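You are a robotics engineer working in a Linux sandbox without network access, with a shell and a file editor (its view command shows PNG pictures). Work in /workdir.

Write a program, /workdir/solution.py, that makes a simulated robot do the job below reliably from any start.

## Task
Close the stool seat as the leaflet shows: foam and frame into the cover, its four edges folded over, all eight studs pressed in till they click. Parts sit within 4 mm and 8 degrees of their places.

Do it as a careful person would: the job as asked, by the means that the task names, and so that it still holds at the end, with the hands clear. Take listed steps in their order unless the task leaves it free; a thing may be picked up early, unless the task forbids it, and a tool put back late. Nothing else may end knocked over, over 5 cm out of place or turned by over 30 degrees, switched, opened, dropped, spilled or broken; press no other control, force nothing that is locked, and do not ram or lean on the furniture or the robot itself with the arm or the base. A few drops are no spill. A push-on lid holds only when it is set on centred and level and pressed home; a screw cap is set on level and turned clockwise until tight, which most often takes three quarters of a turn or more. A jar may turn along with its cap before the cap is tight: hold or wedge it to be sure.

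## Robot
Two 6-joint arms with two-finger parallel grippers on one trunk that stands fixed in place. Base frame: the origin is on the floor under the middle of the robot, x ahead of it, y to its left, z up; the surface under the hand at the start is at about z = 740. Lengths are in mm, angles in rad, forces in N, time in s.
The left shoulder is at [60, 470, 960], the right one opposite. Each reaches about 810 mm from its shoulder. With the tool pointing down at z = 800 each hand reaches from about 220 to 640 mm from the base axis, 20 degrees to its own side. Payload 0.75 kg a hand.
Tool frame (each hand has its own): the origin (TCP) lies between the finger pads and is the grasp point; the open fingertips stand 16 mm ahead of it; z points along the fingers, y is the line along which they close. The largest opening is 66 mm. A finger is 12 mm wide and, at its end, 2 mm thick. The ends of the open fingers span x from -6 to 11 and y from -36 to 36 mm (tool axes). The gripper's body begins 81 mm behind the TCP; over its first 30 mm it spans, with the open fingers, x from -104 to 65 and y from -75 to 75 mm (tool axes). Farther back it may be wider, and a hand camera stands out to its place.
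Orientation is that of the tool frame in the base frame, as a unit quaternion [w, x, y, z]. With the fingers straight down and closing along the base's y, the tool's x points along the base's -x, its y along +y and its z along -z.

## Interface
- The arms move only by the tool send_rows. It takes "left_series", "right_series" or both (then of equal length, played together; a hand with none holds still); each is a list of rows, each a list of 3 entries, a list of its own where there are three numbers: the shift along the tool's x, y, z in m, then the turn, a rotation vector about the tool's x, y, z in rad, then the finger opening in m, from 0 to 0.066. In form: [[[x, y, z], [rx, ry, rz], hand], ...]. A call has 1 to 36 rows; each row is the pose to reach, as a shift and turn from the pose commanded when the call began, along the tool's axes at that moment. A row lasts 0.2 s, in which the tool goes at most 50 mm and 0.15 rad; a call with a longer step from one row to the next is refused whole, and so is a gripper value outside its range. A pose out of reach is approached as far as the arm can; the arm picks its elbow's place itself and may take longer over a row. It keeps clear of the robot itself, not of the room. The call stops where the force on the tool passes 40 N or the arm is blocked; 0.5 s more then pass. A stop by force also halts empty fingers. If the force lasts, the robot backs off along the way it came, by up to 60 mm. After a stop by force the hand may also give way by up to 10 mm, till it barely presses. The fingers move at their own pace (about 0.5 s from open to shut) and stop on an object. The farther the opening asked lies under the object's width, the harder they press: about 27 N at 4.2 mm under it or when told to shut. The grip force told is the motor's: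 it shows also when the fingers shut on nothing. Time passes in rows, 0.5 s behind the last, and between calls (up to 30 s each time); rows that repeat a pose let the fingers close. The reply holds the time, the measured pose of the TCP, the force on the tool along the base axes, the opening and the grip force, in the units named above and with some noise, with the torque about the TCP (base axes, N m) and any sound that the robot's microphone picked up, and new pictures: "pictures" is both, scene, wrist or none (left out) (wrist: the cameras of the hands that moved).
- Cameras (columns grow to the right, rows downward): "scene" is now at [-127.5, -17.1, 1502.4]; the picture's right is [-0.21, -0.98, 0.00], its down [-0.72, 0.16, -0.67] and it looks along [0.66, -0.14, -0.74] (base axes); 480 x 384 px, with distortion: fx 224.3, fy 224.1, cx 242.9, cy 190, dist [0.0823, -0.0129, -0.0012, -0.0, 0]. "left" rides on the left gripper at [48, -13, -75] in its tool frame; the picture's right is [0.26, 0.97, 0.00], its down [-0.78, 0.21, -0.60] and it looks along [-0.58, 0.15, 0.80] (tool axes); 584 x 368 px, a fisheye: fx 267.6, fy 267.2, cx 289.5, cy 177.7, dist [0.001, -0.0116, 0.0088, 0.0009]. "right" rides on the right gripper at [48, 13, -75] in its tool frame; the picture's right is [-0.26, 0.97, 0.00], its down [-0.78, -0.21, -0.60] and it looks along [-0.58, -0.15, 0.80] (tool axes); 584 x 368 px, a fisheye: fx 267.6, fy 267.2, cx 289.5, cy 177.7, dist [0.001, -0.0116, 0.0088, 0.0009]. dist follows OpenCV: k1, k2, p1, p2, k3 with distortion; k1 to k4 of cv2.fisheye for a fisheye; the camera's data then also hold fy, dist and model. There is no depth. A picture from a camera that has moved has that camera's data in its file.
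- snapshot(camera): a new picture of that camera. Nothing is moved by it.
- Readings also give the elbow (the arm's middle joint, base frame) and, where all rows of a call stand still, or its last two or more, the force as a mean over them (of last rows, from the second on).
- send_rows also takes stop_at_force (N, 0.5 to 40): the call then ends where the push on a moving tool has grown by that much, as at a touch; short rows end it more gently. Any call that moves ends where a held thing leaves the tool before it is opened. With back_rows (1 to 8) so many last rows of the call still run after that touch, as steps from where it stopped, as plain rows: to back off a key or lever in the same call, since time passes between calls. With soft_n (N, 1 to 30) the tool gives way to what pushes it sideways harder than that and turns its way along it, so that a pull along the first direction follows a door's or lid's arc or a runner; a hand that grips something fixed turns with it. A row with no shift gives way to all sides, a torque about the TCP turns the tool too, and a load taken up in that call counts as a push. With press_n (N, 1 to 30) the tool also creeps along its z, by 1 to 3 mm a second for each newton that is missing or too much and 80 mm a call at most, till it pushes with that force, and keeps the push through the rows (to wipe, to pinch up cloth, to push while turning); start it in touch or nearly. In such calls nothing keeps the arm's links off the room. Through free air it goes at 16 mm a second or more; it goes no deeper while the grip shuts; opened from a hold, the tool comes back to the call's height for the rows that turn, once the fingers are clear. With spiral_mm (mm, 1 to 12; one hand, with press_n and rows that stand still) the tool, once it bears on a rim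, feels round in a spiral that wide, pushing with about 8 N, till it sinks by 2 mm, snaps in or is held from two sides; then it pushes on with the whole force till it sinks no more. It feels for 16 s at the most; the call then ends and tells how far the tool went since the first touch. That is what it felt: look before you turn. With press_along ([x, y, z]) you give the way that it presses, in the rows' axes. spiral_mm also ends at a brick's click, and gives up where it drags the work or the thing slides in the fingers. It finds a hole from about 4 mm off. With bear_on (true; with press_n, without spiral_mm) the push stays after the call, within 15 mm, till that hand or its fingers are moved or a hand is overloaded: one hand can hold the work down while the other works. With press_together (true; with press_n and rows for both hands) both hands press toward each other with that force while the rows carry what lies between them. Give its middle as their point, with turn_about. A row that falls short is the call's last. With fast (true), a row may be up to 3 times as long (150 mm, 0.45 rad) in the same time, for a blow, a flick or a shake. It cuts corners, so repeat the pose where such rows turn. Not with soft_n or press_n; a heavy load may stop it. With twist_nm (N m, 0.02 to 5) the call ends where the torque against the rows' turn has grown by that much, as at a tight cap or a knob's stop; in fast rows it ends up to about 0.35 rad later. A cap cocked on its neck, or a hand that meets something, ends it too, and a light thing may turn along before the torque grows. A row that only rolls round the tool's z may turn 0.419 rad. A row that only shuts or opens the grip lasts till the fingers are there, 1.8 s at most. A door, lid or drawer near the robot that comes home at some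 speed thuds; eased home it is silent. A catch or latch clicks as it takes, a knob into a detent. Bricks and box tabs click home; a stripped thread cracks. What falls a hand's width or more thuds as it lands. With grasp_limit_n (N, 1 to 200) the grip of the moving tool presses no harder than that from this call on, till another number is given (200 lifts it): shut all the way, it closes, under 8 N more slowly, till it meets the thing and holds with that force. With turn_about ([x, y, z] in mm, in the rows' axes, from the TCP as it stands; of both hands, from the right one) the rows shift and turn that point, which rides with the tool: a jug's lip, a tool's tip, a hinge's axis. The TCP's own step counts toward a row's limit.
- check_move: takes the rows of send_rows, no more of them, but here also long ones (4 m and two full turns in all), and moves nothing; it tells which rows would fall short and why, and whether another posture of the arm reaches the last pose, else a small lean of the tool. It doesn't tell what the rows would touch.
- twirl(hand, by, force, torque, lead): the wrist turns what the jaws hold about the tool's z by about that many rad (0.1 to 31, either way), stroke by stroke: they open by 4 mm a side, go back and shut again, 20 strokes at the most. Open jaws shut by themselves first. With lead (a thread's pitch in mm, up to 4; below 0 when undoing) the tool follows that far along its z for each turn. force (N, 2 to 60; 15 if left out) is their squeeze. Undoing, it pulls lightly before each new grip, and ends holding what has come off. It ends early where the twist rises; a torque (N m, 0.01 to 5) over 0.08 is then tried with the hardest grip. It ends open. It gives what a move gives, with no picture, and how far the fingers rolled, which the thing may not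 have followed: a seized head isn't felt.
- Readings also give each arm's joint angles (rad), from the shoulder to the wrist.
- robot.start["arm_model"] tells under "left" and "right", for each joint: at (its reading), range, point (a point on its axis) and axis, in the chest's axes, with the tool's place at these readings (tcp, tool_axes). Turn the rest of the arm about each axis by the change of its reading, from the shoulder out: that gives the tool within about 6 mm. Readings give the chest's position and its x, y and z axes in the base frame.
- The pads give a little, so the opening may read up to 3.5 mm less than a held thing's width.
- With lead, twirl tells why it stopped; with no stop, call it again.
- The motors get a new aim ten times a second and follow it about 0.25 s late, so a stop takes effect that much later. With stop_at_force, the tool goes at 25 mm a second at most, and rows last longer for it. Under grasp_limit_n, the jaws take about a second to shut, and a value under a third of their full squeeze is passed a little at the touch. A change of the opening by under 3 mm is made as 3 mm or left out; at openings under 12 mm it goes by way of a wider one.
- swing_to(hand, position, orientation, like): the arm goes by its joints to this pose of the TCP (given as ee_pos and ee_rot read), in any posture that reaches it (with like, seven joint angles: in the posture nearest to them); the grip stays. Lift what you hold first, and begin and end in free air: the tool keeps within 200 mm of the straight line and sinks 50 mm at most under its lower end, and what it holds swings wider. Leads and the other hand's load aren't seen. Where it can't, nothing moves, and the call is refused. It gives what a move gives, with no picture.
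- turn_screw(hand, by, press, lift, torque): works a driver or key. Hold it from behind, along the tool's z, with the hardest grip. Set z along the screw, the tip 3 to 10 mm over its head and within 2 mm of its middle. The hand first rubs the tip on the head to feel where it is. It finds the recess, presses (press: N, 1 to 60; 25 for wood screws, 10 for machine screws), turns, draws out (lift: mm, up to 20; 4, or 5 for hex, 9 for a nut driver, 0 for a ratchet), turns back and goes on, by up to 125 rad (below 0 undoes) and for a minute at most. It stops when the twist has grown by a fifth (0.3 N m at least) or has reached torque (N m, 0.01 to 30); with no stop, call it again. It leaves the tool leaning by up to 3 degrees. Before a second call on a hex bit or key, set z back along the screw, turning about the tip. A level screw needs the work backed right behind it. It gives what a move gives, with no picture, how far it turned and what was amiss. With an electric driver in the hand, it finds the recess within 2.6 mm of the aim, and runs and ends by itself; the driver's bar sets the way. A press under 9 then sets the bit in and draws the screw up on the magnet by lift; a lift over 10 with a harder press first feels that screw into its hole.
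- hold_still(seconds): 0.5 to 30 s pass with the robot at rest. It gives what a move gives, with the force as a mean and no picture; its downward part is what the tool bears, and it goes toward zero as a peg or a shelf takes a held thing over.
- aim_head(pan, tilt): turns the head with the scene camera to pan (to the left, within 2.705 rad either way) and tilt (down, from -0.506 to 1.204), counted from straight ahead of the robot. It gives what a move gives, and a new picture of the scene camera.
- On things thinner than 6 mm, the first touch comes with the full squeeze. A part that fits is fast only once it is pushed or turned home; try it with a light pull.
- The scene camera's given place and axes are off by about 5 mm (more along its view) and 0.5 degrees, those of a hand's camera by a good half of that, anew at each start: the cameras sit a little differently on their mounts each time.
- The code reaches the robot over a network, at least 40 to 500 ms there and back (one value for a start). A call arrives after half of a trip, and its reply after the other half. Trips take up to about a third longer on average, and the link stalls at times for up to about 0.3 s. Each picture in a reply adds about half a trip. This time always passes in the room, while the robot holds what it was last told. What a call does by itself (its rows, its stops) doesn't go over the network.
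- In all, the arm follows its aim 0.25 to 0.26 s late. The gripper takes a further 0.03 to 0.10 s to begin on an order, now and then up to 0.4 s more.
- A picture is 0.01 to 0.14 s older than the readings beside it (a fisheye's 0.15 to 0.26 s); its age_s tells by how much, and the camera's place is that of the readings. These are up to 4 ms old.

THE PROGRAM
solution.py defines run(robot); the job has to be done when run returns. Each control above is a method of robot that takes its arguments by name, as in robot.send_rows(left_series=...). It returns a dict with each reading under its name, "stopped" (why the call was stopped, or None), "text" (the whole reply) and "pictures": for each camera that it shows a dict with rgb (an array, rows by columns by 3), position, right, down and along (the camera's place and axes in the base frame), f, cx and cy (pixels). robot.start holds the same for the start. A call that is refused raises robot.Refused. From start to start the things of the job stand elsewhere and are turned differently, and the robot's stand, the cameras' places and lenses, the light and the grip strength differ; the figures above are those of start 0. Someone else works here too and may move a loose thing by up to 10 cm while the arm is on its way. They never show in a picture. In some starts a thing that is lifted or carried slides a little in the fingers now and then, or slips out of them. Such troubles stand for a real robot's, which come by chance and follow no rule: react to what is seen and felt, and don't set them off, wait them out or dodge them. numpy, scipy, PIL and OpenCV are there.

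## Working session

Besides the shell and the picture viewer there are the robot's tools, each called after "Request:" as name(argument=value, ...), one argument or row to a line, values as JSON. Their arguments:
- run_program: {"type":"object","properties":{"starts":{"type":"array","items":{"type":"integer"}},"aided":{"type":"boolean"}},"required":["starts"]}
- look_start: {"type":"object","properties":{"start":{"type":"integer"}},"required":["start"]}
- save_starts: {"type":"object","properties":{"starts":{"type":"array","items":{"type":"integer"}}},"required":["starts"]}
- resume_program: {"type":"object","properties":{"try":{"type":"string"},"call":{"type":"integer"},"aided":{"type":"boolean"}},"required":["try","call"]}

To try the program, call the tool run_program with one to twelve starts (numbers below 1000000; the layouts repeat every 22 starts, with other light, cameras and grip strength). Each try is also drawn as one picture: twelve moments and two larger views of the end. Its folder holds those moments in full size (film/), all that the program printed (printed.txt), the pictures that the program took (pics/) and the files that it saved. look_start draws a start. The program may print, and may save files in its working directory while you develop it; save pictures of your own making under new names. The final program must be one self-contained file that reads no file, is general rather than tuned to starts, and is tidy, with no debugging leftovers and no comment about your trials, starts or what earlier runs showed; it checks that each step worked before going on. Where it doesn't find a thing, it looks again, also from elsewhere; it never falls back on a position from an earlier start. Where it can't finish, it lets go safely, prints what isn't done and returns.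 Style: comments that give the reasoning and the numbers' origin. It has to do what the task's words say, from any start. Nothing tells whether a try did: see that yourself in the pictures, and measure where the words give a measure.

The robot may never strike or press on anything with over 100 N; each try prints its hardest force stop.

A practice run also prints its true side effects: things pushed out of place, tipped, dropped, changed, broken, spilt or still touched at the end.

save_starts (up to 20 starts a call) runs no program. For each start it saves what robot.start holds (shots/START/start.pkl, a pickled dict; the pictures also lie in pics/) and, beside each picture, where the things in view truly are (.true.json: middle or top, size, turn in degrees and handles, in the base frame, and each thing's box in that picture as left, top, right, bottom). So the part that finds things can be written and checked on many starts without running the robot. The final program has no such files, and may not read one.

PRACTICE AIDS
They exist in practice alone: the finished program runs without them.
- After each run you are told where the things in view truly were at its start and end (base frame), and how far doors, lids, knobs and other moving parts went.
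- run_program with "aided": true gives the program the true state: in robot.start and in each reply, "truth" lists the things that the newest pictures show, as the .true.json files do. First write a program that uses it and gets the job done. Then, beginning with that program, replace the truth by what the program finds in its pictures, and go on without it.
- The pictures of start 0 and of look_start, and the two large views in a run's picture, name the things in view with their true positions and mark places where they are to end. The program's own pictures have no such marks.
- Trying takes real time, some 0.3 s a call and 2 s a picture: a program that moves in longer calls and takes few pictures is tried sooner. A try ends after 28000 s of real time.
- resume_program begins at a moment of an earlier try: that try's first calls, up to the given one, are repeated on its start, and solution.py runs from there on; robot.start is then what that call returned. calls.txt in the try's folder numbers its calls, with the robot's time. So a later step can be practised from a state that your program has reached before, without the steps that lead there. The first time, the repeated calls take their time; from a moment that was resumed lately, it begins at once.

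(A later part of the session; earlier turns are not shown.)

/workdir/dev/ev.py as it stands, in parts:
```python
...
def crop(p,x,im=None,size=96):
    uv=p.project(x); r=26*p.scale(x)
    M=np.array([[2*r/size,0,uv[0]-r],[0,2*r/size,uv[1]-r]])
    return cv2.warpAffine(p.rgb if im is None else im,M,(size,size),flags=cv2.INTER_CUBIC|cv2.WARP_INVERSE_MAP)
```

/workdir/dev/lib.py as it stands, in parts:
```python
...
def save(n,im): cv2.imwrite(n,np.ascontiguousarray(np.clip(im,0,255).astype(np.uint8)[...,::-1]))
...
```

View /workdir/runs/084_start251/film.png

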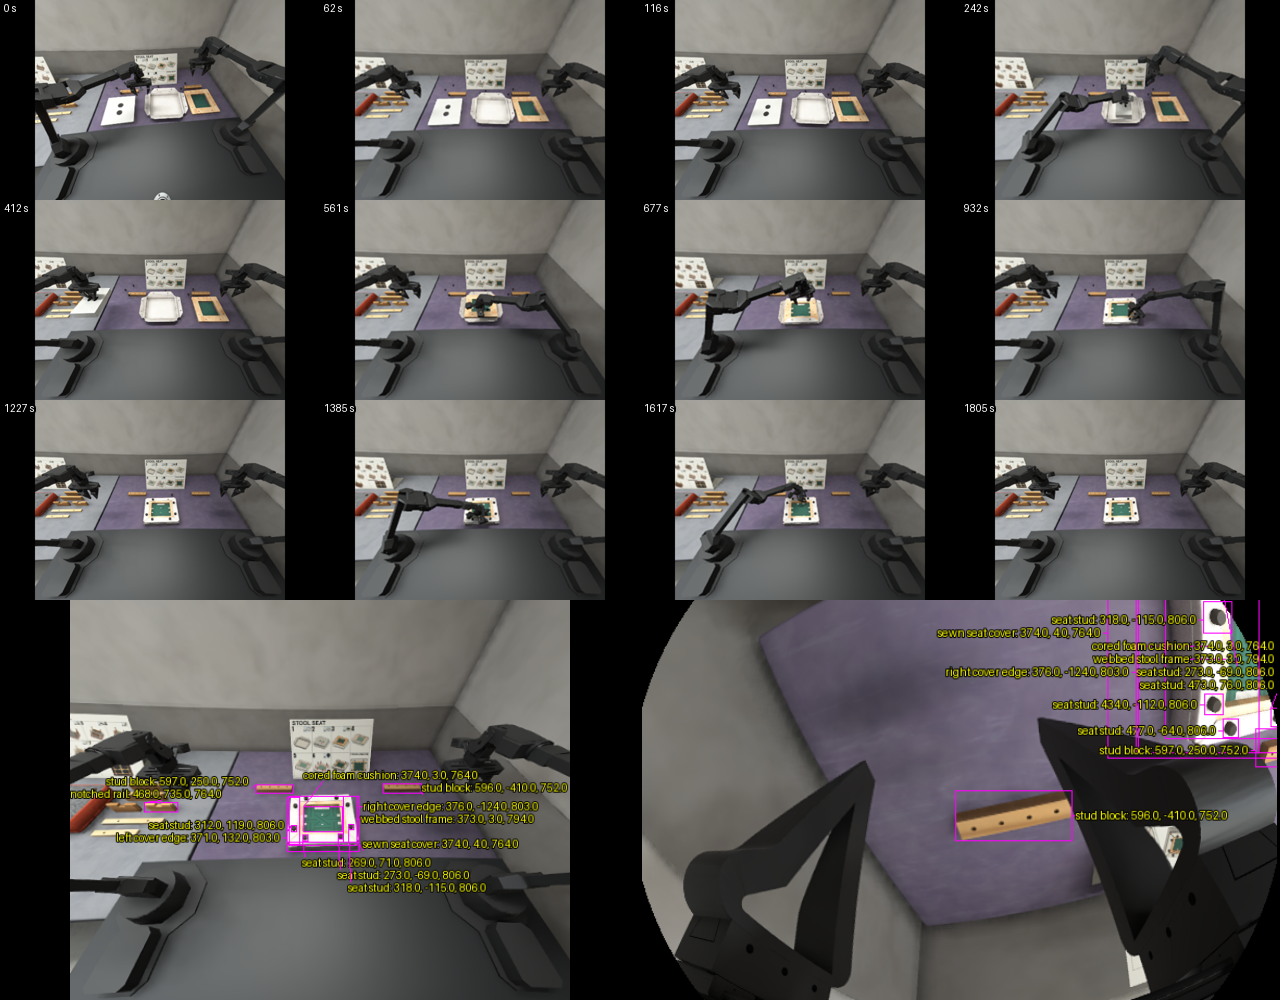

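```bash
cd /workdir && ls runs/084_start251 runs/084_start251/film && cat runs/084_start251/printed.txt && cat src/70_parts.py
```

```text
runs/084_start251:
calls.txt
film
film.png
pics
printed.txt
solution.py

runs/084_start251/film:
00_0s.png
01_62s.png
02_116s.png
03_242s.png
04_412s.png
05_561s.png
06_677s.png
07_932s.png
08_1227s.png
09_1385s.png
10_1617s.png
11_1805s.png
putting the foam in: the foam has not gone right into the cover
putting the foam in: the foam has not gone right into the cover
putting the foam in: the foam has not gone right into the cover
putting the foam in: the foam has not gone right into the cover
setting a stud: a stud is not where it was
setting a stud: a stud is not where it was
# ---------------------------------------------------------------- foam, frame and edges

# The cover's working places, midway between the arms. At the far one a finger has room
# between its front edge and the base plate; at the near one each arm reaches all of it.
FAR, NEAR = np.array([406.0, 0, TABLE]), np.array([367.0, 0, TABLE])
# What the cover is drawn by as it fills: its wall, the foam's holes, the frame's window.
# Each has the height of the fingertips, then the reach from the middle and the
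# fingers' gap towards a short side and towards a long one.
HANDLES = [(34, (138, 66), (123, 66)), (26, (57, 20), (22, 66)), (52, (81, 66), (71, 66))]
GRIP_GAPS = {"foam": 48, "frame": 66, "block": 66}
HELD_GAPS = {"foam": (10, 32), "frame": (45, 58), "block": (35, 43)}    # the foam's bridge gives, wood does not
# The fingertips' way round a hinge (outward, up): in under the edge, over the top, down onto it.
FOLD = [(47, 1), (41, 9), (33, 20), (24, 28), (13, 32), (-3, 32), (-15, 27), (-22, 20), (-25, 15)]


def best(options, lack):
    """The rest of the option whose first entry, its cost, is lowest."""
    option = min(options, key=lambda option: option[0], default=[np.inf])
    if option[0] == np.inf:
        raise Trouble(lack)
    return option[1:]


def part_grips(name):
    """Costs and tool poses, in the part's axes, for taking it."""
    if name == "foam":      # by the bridge between its two holes, half way down
        for k, lean in itertools.product((1, 3), range(10, 41, 6)):
            R = tool_axes(0, lean * DEG)
            yield ((lean - 22) / 25) ** 2, quarter(k) * pinned(R, TIP, [0.3 * lean, 0, 21])
    else:                   # by the middle of a rail, with the tips above the cover's wall
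        for k, way, lean in itertools.product(range(4), (1, -1), (0, 15, -15)):
            middle = (SIZES["frame"][k % 2] + WINDOW[k % 2]) / 2
            R = tool_axes(way * 90 * DEG, lean * DEG)
            yield abs(lean) / 20 + (k % 2 == 0), quarter(k) * pinned(R, TIP, [middle, 0, 8])


def seat(cover, name, half_turns):
    return cover * Pose(p=SEATS[name] * UP) * quarter(2 * half_turns)


class Upholsterer(Cell):
    """Puts foam and frame into the cover and folds its edges."""

    # ------------------------------------------------------------ moving the cover

    def room_toward(self, goal):
        """The shift (cover's axes) that slides the cover nearest to a place without its meeting a thing.

        Falling short in x counts threefold, since that decides what the arms can reach.
        A stud is pushed along only where the cover would else stay far off."""
        cover, wall = self.resting("cover"), rectangle(HINGE, 15, 1, 0).points
        margins = np.where(np.abs(wall[:, 1]) < 45, 45, 8)      # room for the fingers at the short edges
        wall = cover(wall)
        aboard = [stud for stud in self.studs if stud.aboard]
        skipped = ("cover", "table", "trunk", *aboard, *self.arms.values(), *(a.holds for a in self.arms.values()))
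        firm, loose = (self.obstacles(without=skipped + more) for more in (("studs",), ()))

        def meets(obstacles, shift):
            corner = shift * ([1, 0, 0] if shift[0] < -20 else [0, 1, 0])       # as draw_cover goes
            spare = [obstacles.gaps(np.c_[wall + s, margins]).min()
                     for s in (0, corner / 2, corner, (corner + shift) / 2, shift)]
            return min(spare) < min(0, spare[0] - 2)

        way, options = (goal - cover.p) * [1, 1, 0], []
        way[0] = max(way[0], PLATE + 15 - wall[:, 0].min())
        aside = np.r_[way[1] + np.arange(-40, 41, 10), np.linspace(0, way[1], 6)]
        for x, y in grid(np.linspace(1, 0, 7) * way[0], aside):
            shift = np.array([x, y, 0])
            if not meets(firm, shift):
                options.append((np.abs(way - shift) @ [3, 1, 0] + 60 * meets(loose, shift), shift))
        return best(options, "the cover is hemmed in")[0] @ cover.R

    def plan_draw(self, k, way):
        """The arm, its pose against the cover's side k, and how far along the way it can lead that."""
        height, *sides = HANDLES[len(self.inside)]
        (inner, gap), side, options = sides[k % 2], self.things["cover"] * quarter(k), []
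        for arm in (a for a in self.arms.values() if not a.holds):
            obstacles, balls = self.obstacles(arm, (self.other(arm),)), hand_balls(arm.hand, gap)[20:]
            for lean, roll, part in itertools.product(range(-10, 36, 5), (0, np.pi), np.arange(way, 8, -15)):
                # A finger reaches 5 beyond its tip's middle, and widens at 20 degrees.
                out = inner - 5 - 13 * np.tan(max(20 - lean, 0) * DEG)
                hook = pinned(tool_axes(0, lean * DEG) @ rot_z(roll), TIP, [out, 0, height])
                tools = [side * (hook + shift) for shift in ([-12, 0, 60], [-12, 0, 0], [part, 0, 0])]
                options.append((self.cost(arm, tools, balls, obstacles) + abs(lean - 20) / 30 + (way - part) / 5,
                                arm, hook, gap, part))
        return best(options, "no arm can slide the cover")

    def draw_cover(self, goal):
        """Slides the cover towards a place, by two fingertips against one of its inner sides after another."""
        for _ in range(5):
            x, y, _ = self.room_toward(goal)
            if abs(x) < 15 and abs(y) < 9:
                return
            k = 1 + 2 * (y < 0) if abs(x) < 15 or y * self.things["cover"].R[0, 1] < -20 else 2 * (x < 0)
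            try:
                arm, hook, gap, way = self.plan_draw(k, abs((x, y)[k % 2]))
            except Trouble:
                return      # the next step will tell whether it is near enough
            self.park(self.other(arm))
            arm.grip(gap)
            self.travel(arm, self.things["cover"] * quarter(k) * (hook + [-12, 0, 60]))
            self.confirm(arm, "cover")
            side = self.things["cover"] * quarter(k)
            arm.reach(side * (hook + [-12, 0, 25]), 8)
            arm.go(side * (hook + [-12, 0, 0]), pace=5)
            # Fingertips 66 mm apart can also turn it square, by some 0.15 degrees a millimetre.
            turn = np.clip(90 * DEG - self.things["cover"].yaw, -way * gap / 26000, way * gap / 26000)
            side *= level(way, 0, turn, 0)
            arm.drive(side * hook, 5)
            self.things["cover"] = side * quarter(-k)
            arm.go(side * (hook + [-10, 0, 2]), side * (hook + [-10, 0, 60]), pace=8, free=False)
            self.park(arm)
            self.locate("cover")

    # ------------------------------------------------------------ foam and frame

    def seat_cost(self, arm, name, grip, cover):
        """The cost of laying a part into a cover with this grip, and the half turn that goes with it."""
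        obstacles = self.obstacles(arm, ("cover", name, self.other(arm)))
        balls = hand_balls(arm.hand, GRIP_GAPS[name])
        return min((self.cost(arm, [seat(cover, name, k) * grip + z * UP for z in (0, 100)], balls, obstacles), k)
                   for k in (0, 1))

    def plan_part(self, name, cover):
        part, options = self.things[name], []
        for arm in self.arms.values():
            obstacles, balls = self.obstacles(arm, (name, self.other(arm))), hand_balls(arm.hand, GRIP_GAPS[name])
            for cost, grip in part_grips(name):
                tools = [part * grip, (part * grip).back(70), part * grip + 100 * UP]
                cost += min(self.cost(arm, tools, balls, obstacles, 10, 3),
                            self.cost(arm, tools, balls, obstacles, 5, -4) + 10)    # the open edges give way
                if cost < np.inf:
                    options.append((cost + self.seat_cost(arm, name, grip, cover)[0], arm, grip))
        return best(options, "no grip takes the %s into the cover" % name)

    def pick(self, arm, name, grip):
        """Grips a thing after two looks from ever nearer, and checks the gap. Gives the tool's pose."""
        self.park(self.other(arm))
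        arm.grip(GRIP_GAPS[kind(name)])
        self.travel(arm, (self.things[name] * grip).back(70))
        self.confirm(arm, name)
        arm.reach((self.things[name] * grip).back(32))
        self.confirm(arm, name, 6)
        tool = self.things[name] * grip
        arm.reach(tool.back(22), 6)
        arm.go(tool, pace=6)
        low, high = HELD_GAPS[kind(name)]
        if not low < arm.grip(0) < high:
            raise Trouble("the fingers missed the %s" % kind(name))
        arm.carry(name, self.things[name])
        return tool

    def take_part(self, name):
        """Takes a part and lifts it over the open edges."""
        try:
            arm, grip = self.plan_part(name, self.things["cover"])
        except Trouble:
            arm, grip = self.plan_part(name, Pose(self.things["cover"].R, FAR))
        tool = self.pick(arm, name, grip)
        self.handled.add(name)
        arm.go(tool + 3 * UP, tool + (self.way_out(name) + 3 * UP), pace=5, free=False)
        arm.go(arm.pose + 105 * UP, pace=12)
        return arm

    def set_aside(self, arm):
        """Sets a block back in its place, or a part on free table near its own but out of the cover's way."""
        name, obstacles, options = arm.holds, self.obstacles(arm, ("table",)), []
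        old, margin = self.homes.get(name) or self.resting(name), 2 if name in BLOCKS else 8
        if name in BLOCKS:      # a stud may have come to lie close to its place, which it may leave by 50 mm
            places = [(far, old + far * heading(k * 30 * DEG)) for far, k in grid(range(0, 43, 6), range(12))]
        else:
            places = [(max(360 - abs(y), 0) / 10, level(x, y, old.yaw + k * 90 * DEG))
                      for x, y, k in grid(range(340, 501, 40), range(-480, 481, 40), range(4))]
        for cost, place in places:
            tool = place * ~arm.held
            options.append((cost + place.apart(old, 100) / 20
                            + self.cost(arm, [tool, tool + 100 * UP], arm.balls(), obstacles, margin), tool))
        tool, = best(options, "no place to put the %s down" % kind(name))
        self.travel(arm, tool + 100 * UP)
        arm.reach(tool + 15 * UP, within=3)
        arm.go(tool, pace=4, free=False)
        self.things[name] = self.pose(name)
        arm.grip(GRIP_GAPS[kind(name)])
        arm.go(tool.back(60), pace=8, free=False)

    def way_out(self, name):
        """The shift that frees a part from under the cover's edges and the base plate, which would catch it."""
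        if self.aloft(name):
            return np.zeros(3)
        part, cover = self.things[name], self.things["cover"]
        apart = (~cover)(part.p)[:2] / HINGE
        away = cover.R[:, np.abs(apart).argmax()] * np.sign(apart[np.abs(apart).argmax()]) * [1, 1, 0]
        rim = part(rectangle(SIZES[name], 0, 1, 0).points)
        for distance in range(0, 80, 5):        # the open edges stand out by 40 mm
            shift = distance * away
            shift[0] = max(shift[0], PLATE + 18 - rim[:, 0].min())
            if (np.abs((~cover)(rim + shift)[:, :2]) - HINGE).max(1).min() > 48:
                break
        return shift

    def watch(self, watcher, name):
        """Brings the free hand to where it sees most of the cover and of the part over it, steeply."""
        middle, eye = self.things["cover"](60 * UP), self.map.seat(watcher.hand).p
        points = [self.pose(n)(self.outline(n).points[::3] + UP) for n in ("cover", name)]
        hiding = self.obstacles(watcher, ("cover", name))
        options = [(-np.prod([self.in_view(watcher, tool, p, hiding).mean() for p in points])
                    * unit(tool(eye) - middle)[2] ** 2, tool)
                   for tool in self.views(watcher, middle, (280, 420), 900, (-10, 30), 50)]
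        watcher.grip(66)
        self.travel(watcher, *best(options, "no place to watch from"))

    def see_load(self, arm, watcher, span):
        """Sees the cover and the held part in one picture, so that the arms' errors drop out."""
        pic = watcher.look()
        if not self.sight(pic, "cover", span):
            raise Trouble("the cover is not where it was")
        if arm.holds == "frame":
            fit = self.fit(pic, "frame", self.pose("frame"), (span, span), range(-6, 7, 3), 1.5)
            if not fit:
                raise Trouble("the frame does not show in the hand")
        else:
            # White on white, only the foam's holes and its near side show. That will
            # do, since it can slide and tip between the fingers but not move across them.
            foam, outline = arm.pose * arm.gripped, self.outline("foam")
            near = (((~foam)(pic.camera.p) - outline.points) * outline.darker).sum(1) > 0
            shown = ~self.obstacles(watcher, ("foam",)).hide(pic.camera.p, foam(outline.points + UP))
            fit = Fit(pic, grey_for(pic, "foam"), outline.only(shown & (near | (outline.part == INSIDE))), foam,
                      (10, 6, 4, 2, 2), [1.5, 3, 3], [3, 0.4, 0.4], warp=squashed, play=[0.03])
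        arm.held = ~arm.pose * fit.pose
        return fit

    def put_in(self, name):
        """One hand lays a part into the cover, steered by the other hand's camera.

        The walls leave it a few millimetres a side, less than the two arms' errors."""
        if name not in self.handled:
            self.locate(name, "cover")
        elif not self.holder(name):
            self.sight(self.seek(name), "cover", 30)
            if self.seated(name):       # it has fallen right into its place
                return self.leave_in(name)
        if not (self.holder(name) or self.aloft(name) or self.inside):
            self.draw_cover(FAR)
        arm = self.holder(name) or self.take_part(name)
        watcher = self.other(arm)
        if self.seat_cost(arm, name, ~arm.held, self.things["cover"])[0] == np.inf:
            self.draw_cover(FAR)
        cost, half_turns = self.seat_cost(arm, name, ~arm.held, self.things["cover"])
        if cost == np.inf:      # with both hands free, it can be slid from anywhere
            self.set_aside(arm)
            self.draw_cover(FAR)
            raise Trouble("the cover is out of the %s arm's reach" % arm.hand)

        def over(height):
            """The tool's pose with the part's underside that high in the cover's axes."""
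            return seat(self.things["cover"], name, half_turns) * ~arm.held + (height - SEATS[name]) * UP

        self.park(watcher)
        self.travel(arm, over(104))
        self.watch(watcher, name)
        self.see_load(arm, watcher, 30)
        for height in (78, RIM + 8, RIM + 8, RIM + 8):      # over the open edges, then just over the wall
            arm.reach(over(height), 6, point=arm.held.p, within=1, degrees=0.6)
            self.see_load(arm, watcher, 8)
            if height == RIM + 8 and (over(height) * arm.held).apart(self.pose(name), 120) < 2:
                break
        arm.go(over(SEATS[name] - 2), pace=4, free=False)
        self.see_load(arm, watcher, 8)
        if not self.seated(name):
            raise Trouble("the %s has not gone right into the cover" % name)
        self.park(watcher)
        arm.grip(48 if name == "foam" else 60)
        self.leave_in(name)
        arm.go(arm.pose.back(60), pace=8, free=False)
        self.park(arm)

    def seated(self, name):
        """A frame that rests on the wall is 5 mm too high; the foam would be 45."""
        pose = ~self.things["cover"] * self.pose(name)
        return (np.abs(pose.p[:2]).max() < 5 and pose.tilt < 3 * DEG and abs(wrap(pose.yaw, np.pi)) < 4 * DEG
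                and pose.p[2] < SEATS[name] + (4 if name == "frame" else 8))

    def leave_in(self, name):
        del self.things[name]
        self.inside.append(name)

    # ------------------------------------------------------------ the edges

    def eyelet(self, k):
        return self.things["cover"] * Pose(p=HOLES[k] + (SEAT_TOP + 0.2) * UP)

    def fit_eyelet(self, pic, k):
        """The fit of the brass ring round hole k, which shows only where the edge is down.

        In the shade its outer rim is the clear one, in the glare its inner one."""
        ring, blue = self.eyelet(k), grey_for(pic, "eyelet")
        # Levelled off, so that the black hole within a shining ring makes no edge.
        blue = np.maximum(blue, 0.45 * np.percentile(sample(blue, pic.project(ring(1.5 * EYELET.points))), 70))
        reaches = np.maximum(np.array([4, 2.5, 0, 0]) * pic.scale(ring.p), 2)
        for grey, rim in (blue, EYELET), (pic.rgb[..., 0], EYELET_HOLE):
            for x, y in np.vstack([[0, 0], 6 * RING[::2]]):
                fit = Fit(pic, grey, rim, ring + [x, y, 0], reaches, [3, 3, 0.7], 0.01)
                # The frame's own hole, 1.3 mm smaller, would pass for a ring with much glare.
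                if fit.count >= 16 and fit.share > 0.75 and fit.x[6] < 0.8 * pic.scale(ring.p):
                    return fit

    def inspect(self, arm, k):
        """Looks at the cover from above, and tells whether edge k is down."""
        points = self.things["cover"](self.outline("cover").points[::3] + UP)
        rings = np.vstack([self.eyelet(j)(2 * EYELET.points[::10] + UP) for j in EDGE_HOLES[k]])
        hiding = self.obstacles(arm, ("cover", "studs"))
        options = [(awkward(arm.joints(tool)) / 20
                    - sum(self.in_view(arm, tool, p, hiding).mean() for p in (points, rings)), tool)
                   for tool in self.views(arm, self.things["cover"](60 * UP), (250, 320), 400, (-20, 10))]
        arm.grip(66)
        self.travel(arm, *best(options, "no place to look at the cover from"))
        pic = arm.look()
        for _ in range(2):      # as the edge is thought to lie, else the other way
            fit = self.sight(pic, "cover", 30)
            if fit:
                break
            self.folded ^= {k}
        else:
            raise Trouble("the cover is not where it was")
        down = (k in self.folded and fit.good[fit.part == k].sum() > max(20, 0.5 * fit.seen[fit.part == k].sum())
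                or any(self.fit_eyelet(pic, j) for j in EDGE_HOLES[k]))
        self.folded = self.folded - {k} | ({k} if down else set())
        fit = Fit(pic, grey_for(pic, "cover"), self.outline("cover", Pose(p=SEATS["frame"] * UP)), self.things["cover"],
                  (4, 3, 2, 2), 4, 0.7, warp=frame_shifted, play=[2, 2, DEG])
        self.frame_seat = level(*fit.x[7:], SEATS["frame"])
        return down

    def plan_fold(self, k):
        """The arm that folds edge k, and its tool's poses in the hinge's axes."""
        hinge = self.things["cover"] * quarter(k) * Pose(p=(HINGE[k % 2], 0, RIM))
        options = []
        for arm in (a for a in self.arms.values() if not a.holds):
            around = [self.obstacles(arm, (self.other(arm), *skip)) for skip in ((), ("cover",))]
            balls = hand_balls(arm.hand, 0)
            # The leans keep the finger's tapering side about upright against the edge.
            # They come down 18 mm outside it, or 11 where there is no more room.
            for (lean, roll), aside, along, wide in itertools.product(
                    ((20, 0), (12, 180), (5, 180), (0, 180)), range(-40, 41, 10), (0, 40, -40, 70, -70), (57, 50)):
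                R = rot(aside * DEG * OUT) @ tool_axes(np.pi, lean * DEG) @ rot_z(roll * DEG)
                hooks = [pinned(R, TIP, [out, along, up]) for out, up in [(wide, 55), (wide, 35), (wide, 0)] + FOLD]
                tools = [hinge * hooks[i] for i in (0, 2, -1)]
                cost = self.cost(arm, tools, balls, around[1], 6, 3)
                if cost < np.inf and self.cost(arm, tools, balls[20:], around[0], 5) < np.inf:
                    cost += abs(aside) / 30 + abs(along) / 100 + (20 - lean) / 50 + (57 - wide) / 4
                    options.append((cost, arm, hooks))
        return best(options, "an edge is out of reach")

    def fold(self, k):
        """Lifts edge k over with the shut fingers and lays it onto the frame."""
        self.draw_cover(FAR if k == 1 else NEAR)
        arm, hooks = self.plan_fold(k)
        self.park(self.other(arm))
        if self.inspect(arm, k):
            return
        hinge = self.things["cover"] * quarter(k) * Pose(p=(HINGE[k % 2], 0, RIM))
        # Where an edge has not stayed down, the fingers follow it farther in and down.
        tools = [hinge * hook for hook in hooks[:-1] + [hooks[-1] + self.foldings[k] * np.array([-3, 0, -2])]]
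        self.foldings[k] += 1
        arm.grip(0)
        self.travel(arm, tools[0])
        arm.reach(tools[1], 8)
        arm.go(tools[2], pace=6)
        arm.go(*tools[3:-2], pace=5, free=False)
        arm.go(*tools[-2:], pace=2, free=False)
        self.folded.add(k)
        arm.go(tools[-1] + 45 * UP, pace=10, free=False)
        if not self.inspect(arm, k):
            raise Trouble("the edge has not stayed down")

    def smooth(self, arm, k):
        """Presses edge k down again in its middle: a pin that is drawn back can take it along."""
        spot = self.things["cover"](HOLES[list(EDGE_HOLES[k])].mean(0) + SEAT_TOP * UP)
        obstacles, balls = self.obstacles(arm), hand_balls(arm.hand, 0)
        azimuth = bearing(spot - shoulder(arm.hand))
        tools = [pinned(tool_axes(azimuth, lean * DEG), TIP, spot) for lean in range(0, 41, 10)]
        tool, = best([(self.cost(arm, [tool + 5 * UP, tool + 50 * UP], balls, obstacles, 5, 0), tool)
                      for tool in tools], "an edge is out of reach")
        arm.grip(0)
        self.travel(arm, tool + 50 * UP)
        arm.go(tool + 12 * UP, pace=6)
        arm.go(tool + -3 * UP, pace=3, free=False)
        arm.go(tool + 50 * UP, pace=10, free=False)
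        if not self.inspect(arm, k):
            self.fold(k)
```

```bash
cd /workdir && ls runs/084_start251/pics | grep png | head -120 | tr '\n' ' '; echo; sed -n 1,5p runs/084_start251/calls.txt | cut -c1-220; awk '{print substr($0,1,150)}' runs/084_start251/calls.txt | sed -n 85,290p | head -220
```

```text
000_left.png 000_right.png 000_scene.png 001_scene.png 007_scene.png 008_scene.png 011_right.png 014_right.png 017_right.png 019_right.png 023_right.png 025_right.png 028_right.png 031_right.png 034_scene.png 036_left.png 039_left.png 042_left.png 045_left.png 048_left.png 051_left.png 054_left.png 057_left.png 060_scene.png 061_scene.png 062_scene.png 064_left.png 068_right.png 071_left.png 073_right.png 076_right.png 078_right.png 081_left.png 083_left.png 084_scene.png 088_left.png 103_scene.png 106_left.png 110_left.png 121_right.png 127_right.png 132_right.png 136_right.png 138_right.png 145_scene.png 148_right.png 159_right.png 163_right.png 166_right.png 172_scene.png 175_right.png 187_right.png 198_right.png 201_right.png 203_right.png 210_scene.png 212_right.png 222_scene.png 225_right.png 230_right.png 238_right.png 240_right.png 246_scene.png 249_right.png 254_right.png 256_right.png 259_right.png 264_scene.png 266_right.png 268_right.png 278_left.png 283_left.png 292_left.png 297_left.png 299_left.png 306_left.png 317_left.png 319_left.png 331_scene.png 333_left.png 344_left.png 347_left.png 362_left.png 366_right.png 378_right.png 381_right.png 383_right.png 393_right.png 395_right.png 400_right.png 415_right.png 419_left.png 423_left.png 429_left.png 431_left.png 435_left.png 450_left.png 454_right.png 456_right.png 463_right.png 465_right.png 469_right.png 485_right.png 487_right.png 489_right.png 495_right.png 497_right.png 501_right.png 517_right.png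 520_left.png 523_left.png 530_left.png 532_left.png 536_left.png 552_left.png 554_left.png 556_left.png 562_left.png 575_left.png 578_left.png 
1 1.3 s aim_head
2 3.8 s send_rows
3 4.6 s swing_to
4 8.2 s send_rows
5 9.1 s swing_to
85 218.2 s send_rows
86 219.6 s send_rows
87 220.6 s send_rows
88 221.8 s send_rows
89 224.2 s send_rows
90 225.6 s send_rows
91 226.6 s send_rows
92 229.6 s send_rows
93 234.5 s send_rows
94 239.0 s send_rows
95 240.0 s send_rows
96 242.4 s send_rows
97 243.7 s send_rows
98 244.8 s send_rows
99 245.8 s send_rows
100 246.8 s send_rows
101 249.3 s send_rows
102 250.4 s send_rows
103 251.4 s send_rows
104 252.4 s send_rows
105 253.4 s send_rows
106 254.6 s send_rows
107 255.6 s send_rows
108 256.6 s send_rows
109 261.1 s send_rows
110 262.1 s send_rows
111 265.3 s send_rows
112 266.1 s swing_to
113 271.5 s send_rows
114 272.3 s swing_to
115 276.2 s send_rows
116 276.4 s snapshot
117 282.3 s send_rows
118 286.9 s send_rows
119 287.9 s send_rows
120 290.3 s send_rows
121 291.4 s send_rows
122 292.4 s send_rows
123 293.4 s send_rows
124 294.4 s send_rows
125 295.4 s send_rows
126 296.6 s send_rows
127 297.8 s send_rows
128 298.8 s send_rows
129 299.8 s send_rows
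130 302.2 s send_rows
131 303.2 s send_rows
132 304.3 s send_rows
133 305.3 s send_rows
134 309.7 s send_rows
135 310.8 s send_rows
136 313.9 s send_rows
137 314.7 s swing_to
138 320.2 s send_rows
139 321.1 s swing_to
140 325.1 s send_rows
141 325.2 s snapshot
142 331.4 s send_rows
143 335.9 s send_rows
144 336.9 s send_rows
145 339.3 s send_rows
146 340.4 s send_rows
147 341.6 s send_rows
148 342.6 s send_rows
149 343.6 s send_rows
150 344.7 s send_rows
151 345.7 s send_rows
152 347.0 s send_rows
153 348.2 s send_rows
154 349.2 s send_rows
155 350.2 s send_rows
156 352.6 s send_rows
157 353.6 s send_rows
158 354.7 s send_rows
159 355.7 s send_rows
160 356.7 s send_rows
161 357.8 s send_rows
162 358.8 s send_rows
163 359.9 s send_rows
164 360.9 s send_rows
165 361.9 s send_rows
166 363.3 s send_rows
167 364.3 s send_rows
168 365.3 s send_rows
169 369.8 s send_rows
170 370.8 s send_rows
171 374.0 s send_rows
172 374.8 s swing_to
173 379.9 s send_rows
174 380.7 s swing_to
175 384.8 s send_rows
176 384.9 s snapshot
177 391.2 s send_rows
178 392.2 s send_rows
179 394.8 s send_rows
180 395.8 s send_rows
181 396.9 s send_rows
182 397.9 s send_rows
183 400.3 s send_rows
184 403.3 s send_rows
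185 406.6 s send_rows
186 412.1 s send_rows
187 412.1 s snapshot
188 417.5 s send_rows
189 421.6 s send_rows
190 422.6 s send_rows
191 425.0 s send_rows
192 426.0 s send_rows
193 427.0 s send_rows
194 428.0 s send_rows
195 429.1 s send_rows
196 431.5 s send_rows
197 432.6 s send_rows
198 433.6 s send_rows
199 434.6 s send_rows
200 435.7 s send_rows
201 436.7 s send_rows
202 437.7 s send_rows
203 442.1 s send_rows
204 443.1 s send_rows
205 446.4 s send_rows
206 447.3 s swing_to
207 451.9 s send_rows
208 452.8 s swing_to
209 456.4 s send_rows
210 456.5 s snapshot
211 462.0 s send_rows
212 466.8 s send_rows
213 467.8 s send_rows
214 470.0 s send_rows
215 471.1 s send_rows
216 472.2 s send_rows
217 473.2 s send_rows
218 474.2 s send_rows
219 476.6 s send_rows
220 477.7 s send_rows
221 482.1 s send_rows
222 483.1 s send_rows
223 487.5 s send_rows
224 489.0 s send_rows
225 491.8 s send_rows
226 496.7 s send_rows
227 496.8 s snapshot
228 500.6 s send_rows
229 501.6 s send_rows
230 504.0 s send_rows
231 505.0 s send_rows
232 506.4 s send_rows
233 508.6 s send_rows
234 510.0 s send_rows
235 511.1 s send_rows
236 514.1 s send_rows
237 519.0 s send_rows
238 521.1 s send_rows
239 527.2 s send_rows
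240 528.2 s send_rows
241 530.7 s send_rows
242 531.9 s send_rows
243 532.9 s send_rows
244 533.9 s send_rows
245 534.9 s send_rows
246 537.5 s send_rows
247 538.6 s send_rows
248 539.6 s send_rows
249 540.6 s send_rows
250 541.6 s send_rows
251 542.7 s send_rows
252 543.7 s send_rows
253 544.8 s send_rows
254 545.9 s send_rows
255 547.1 s send_rows
256 548.1 s send_rows
257 549.1 s send_rows
258 550.1 s send_rows
259 551.2 s send_rows
260 553.6 s send_rows
261 554.6 s send_rows
262 560.9 s send_rows
263 562.1 s send_rows
264 564.9 s send_rows
265 569.6 s send_rows
266 577.5 s send_rows
267 578.5 s send_rows
268 580.7 s send_rows
269 587.2 s send_rows
270 589.2 s send_rows
271 591.8 s send_rows
272 596.7 s send_rows
273 599.9 s send_rows
274 602.1 s send_rows
275 604.0 s send_rows
276 610.6 s send_rows
277 611.7 s send_rows
278 618.8 s send_rows
279 619.8 s send_rows
280 622.6 s send_rows
281 623.6 s send_rows
282 624.9 s send_rows
283 625.9 s send_rows
284 628.5 s send_rows
285 632.4 s send_rows
286 633.4 s send_rows
287 634.4 s send_rows
288 637.5 s send_rows
289 641.9 s send_rows
290 642.0 s snapshot
```

```bash
cd /workdir && python3 - <<'E'
from PIL import Image
import glob
a=Image.open('runs/084_start251/film/11_1805s.png'); print(a.size)
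w,h=a.size
c=a.crop((int(w*.41),int(h*.46),int(w*.61),int(h*.65))).resize((800,608),Image.LANCZOS)
ps=sorted(glob.glob('runs/084_start251/pics/*.png'))
print(ps[-4:])
S=Image.new('RGB',(1384,736)); S.paste(c,(0,0))
for i,p in enumerate([p for p in ps if 'scene' not in p][-2:]): S.paste(Image.open(p),(800,368*i))
S.save('view/end251.png')
E
```

```text
(640, 400)
['runs/084_start251/pics/908_right.png', 'runs/084_start251/pics/921_left.png', 'runs/084_start251/pics/933_right.png', 'runs/084_start251/pics/946_left.png']
```

View /workdir/view/end251.png

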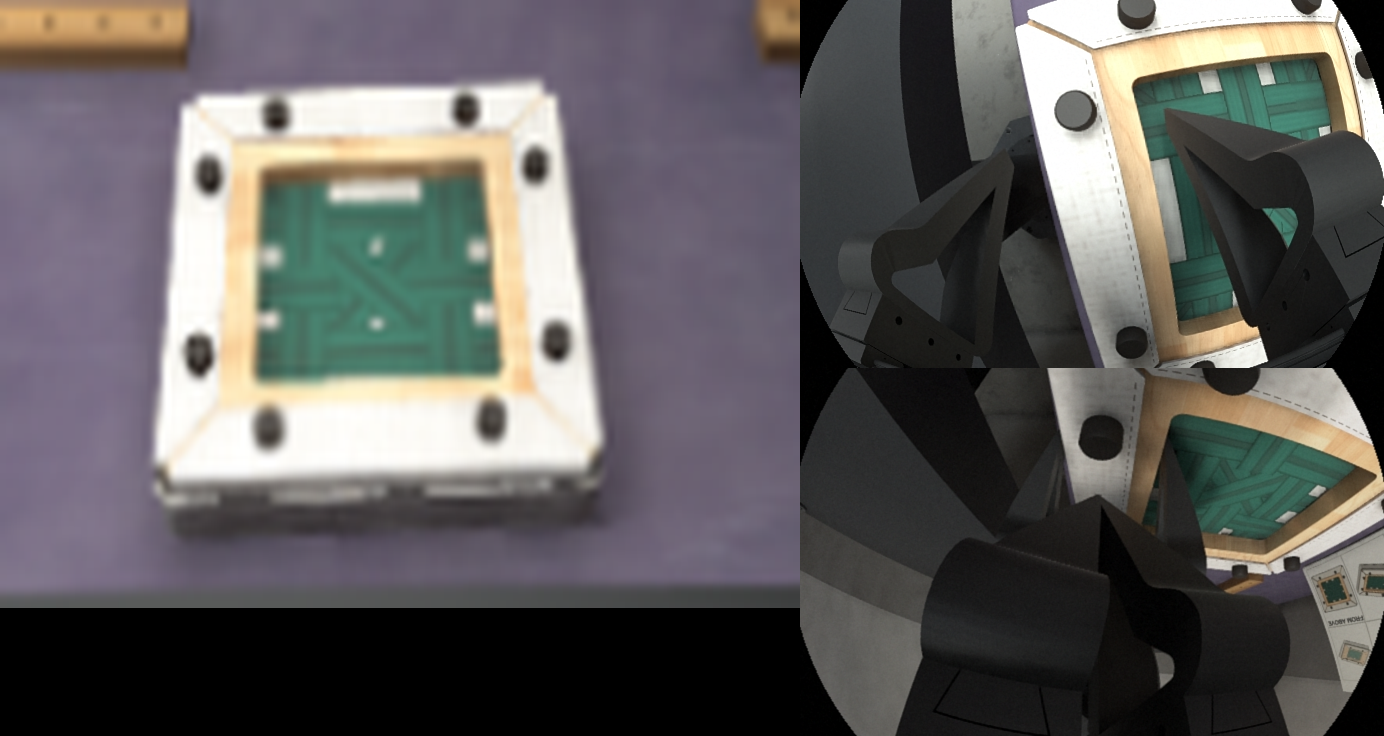

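```bash
cd /workdir && python3 - <<'E'
from PIL import Image, ImageDraw
ns=['121_right','132_right','136_right','138_right','163_right','166_right','201_right','203_right','225_right','238_right','240_right','259_right']
S=Image.new('RGB',(584*3,368*4))
for i,n in enumerate(ns):
    im=Image.open('runs/084_start251/pics/%s.png'%n).convert('RGB'); ImageDraw.Draw(im).text((5,5),n,fill='yellow'); S.paste(im,(584*(i%3),368*(i//3)))
S.save('view/foam251.png')
E
```

```text
(no output)
```

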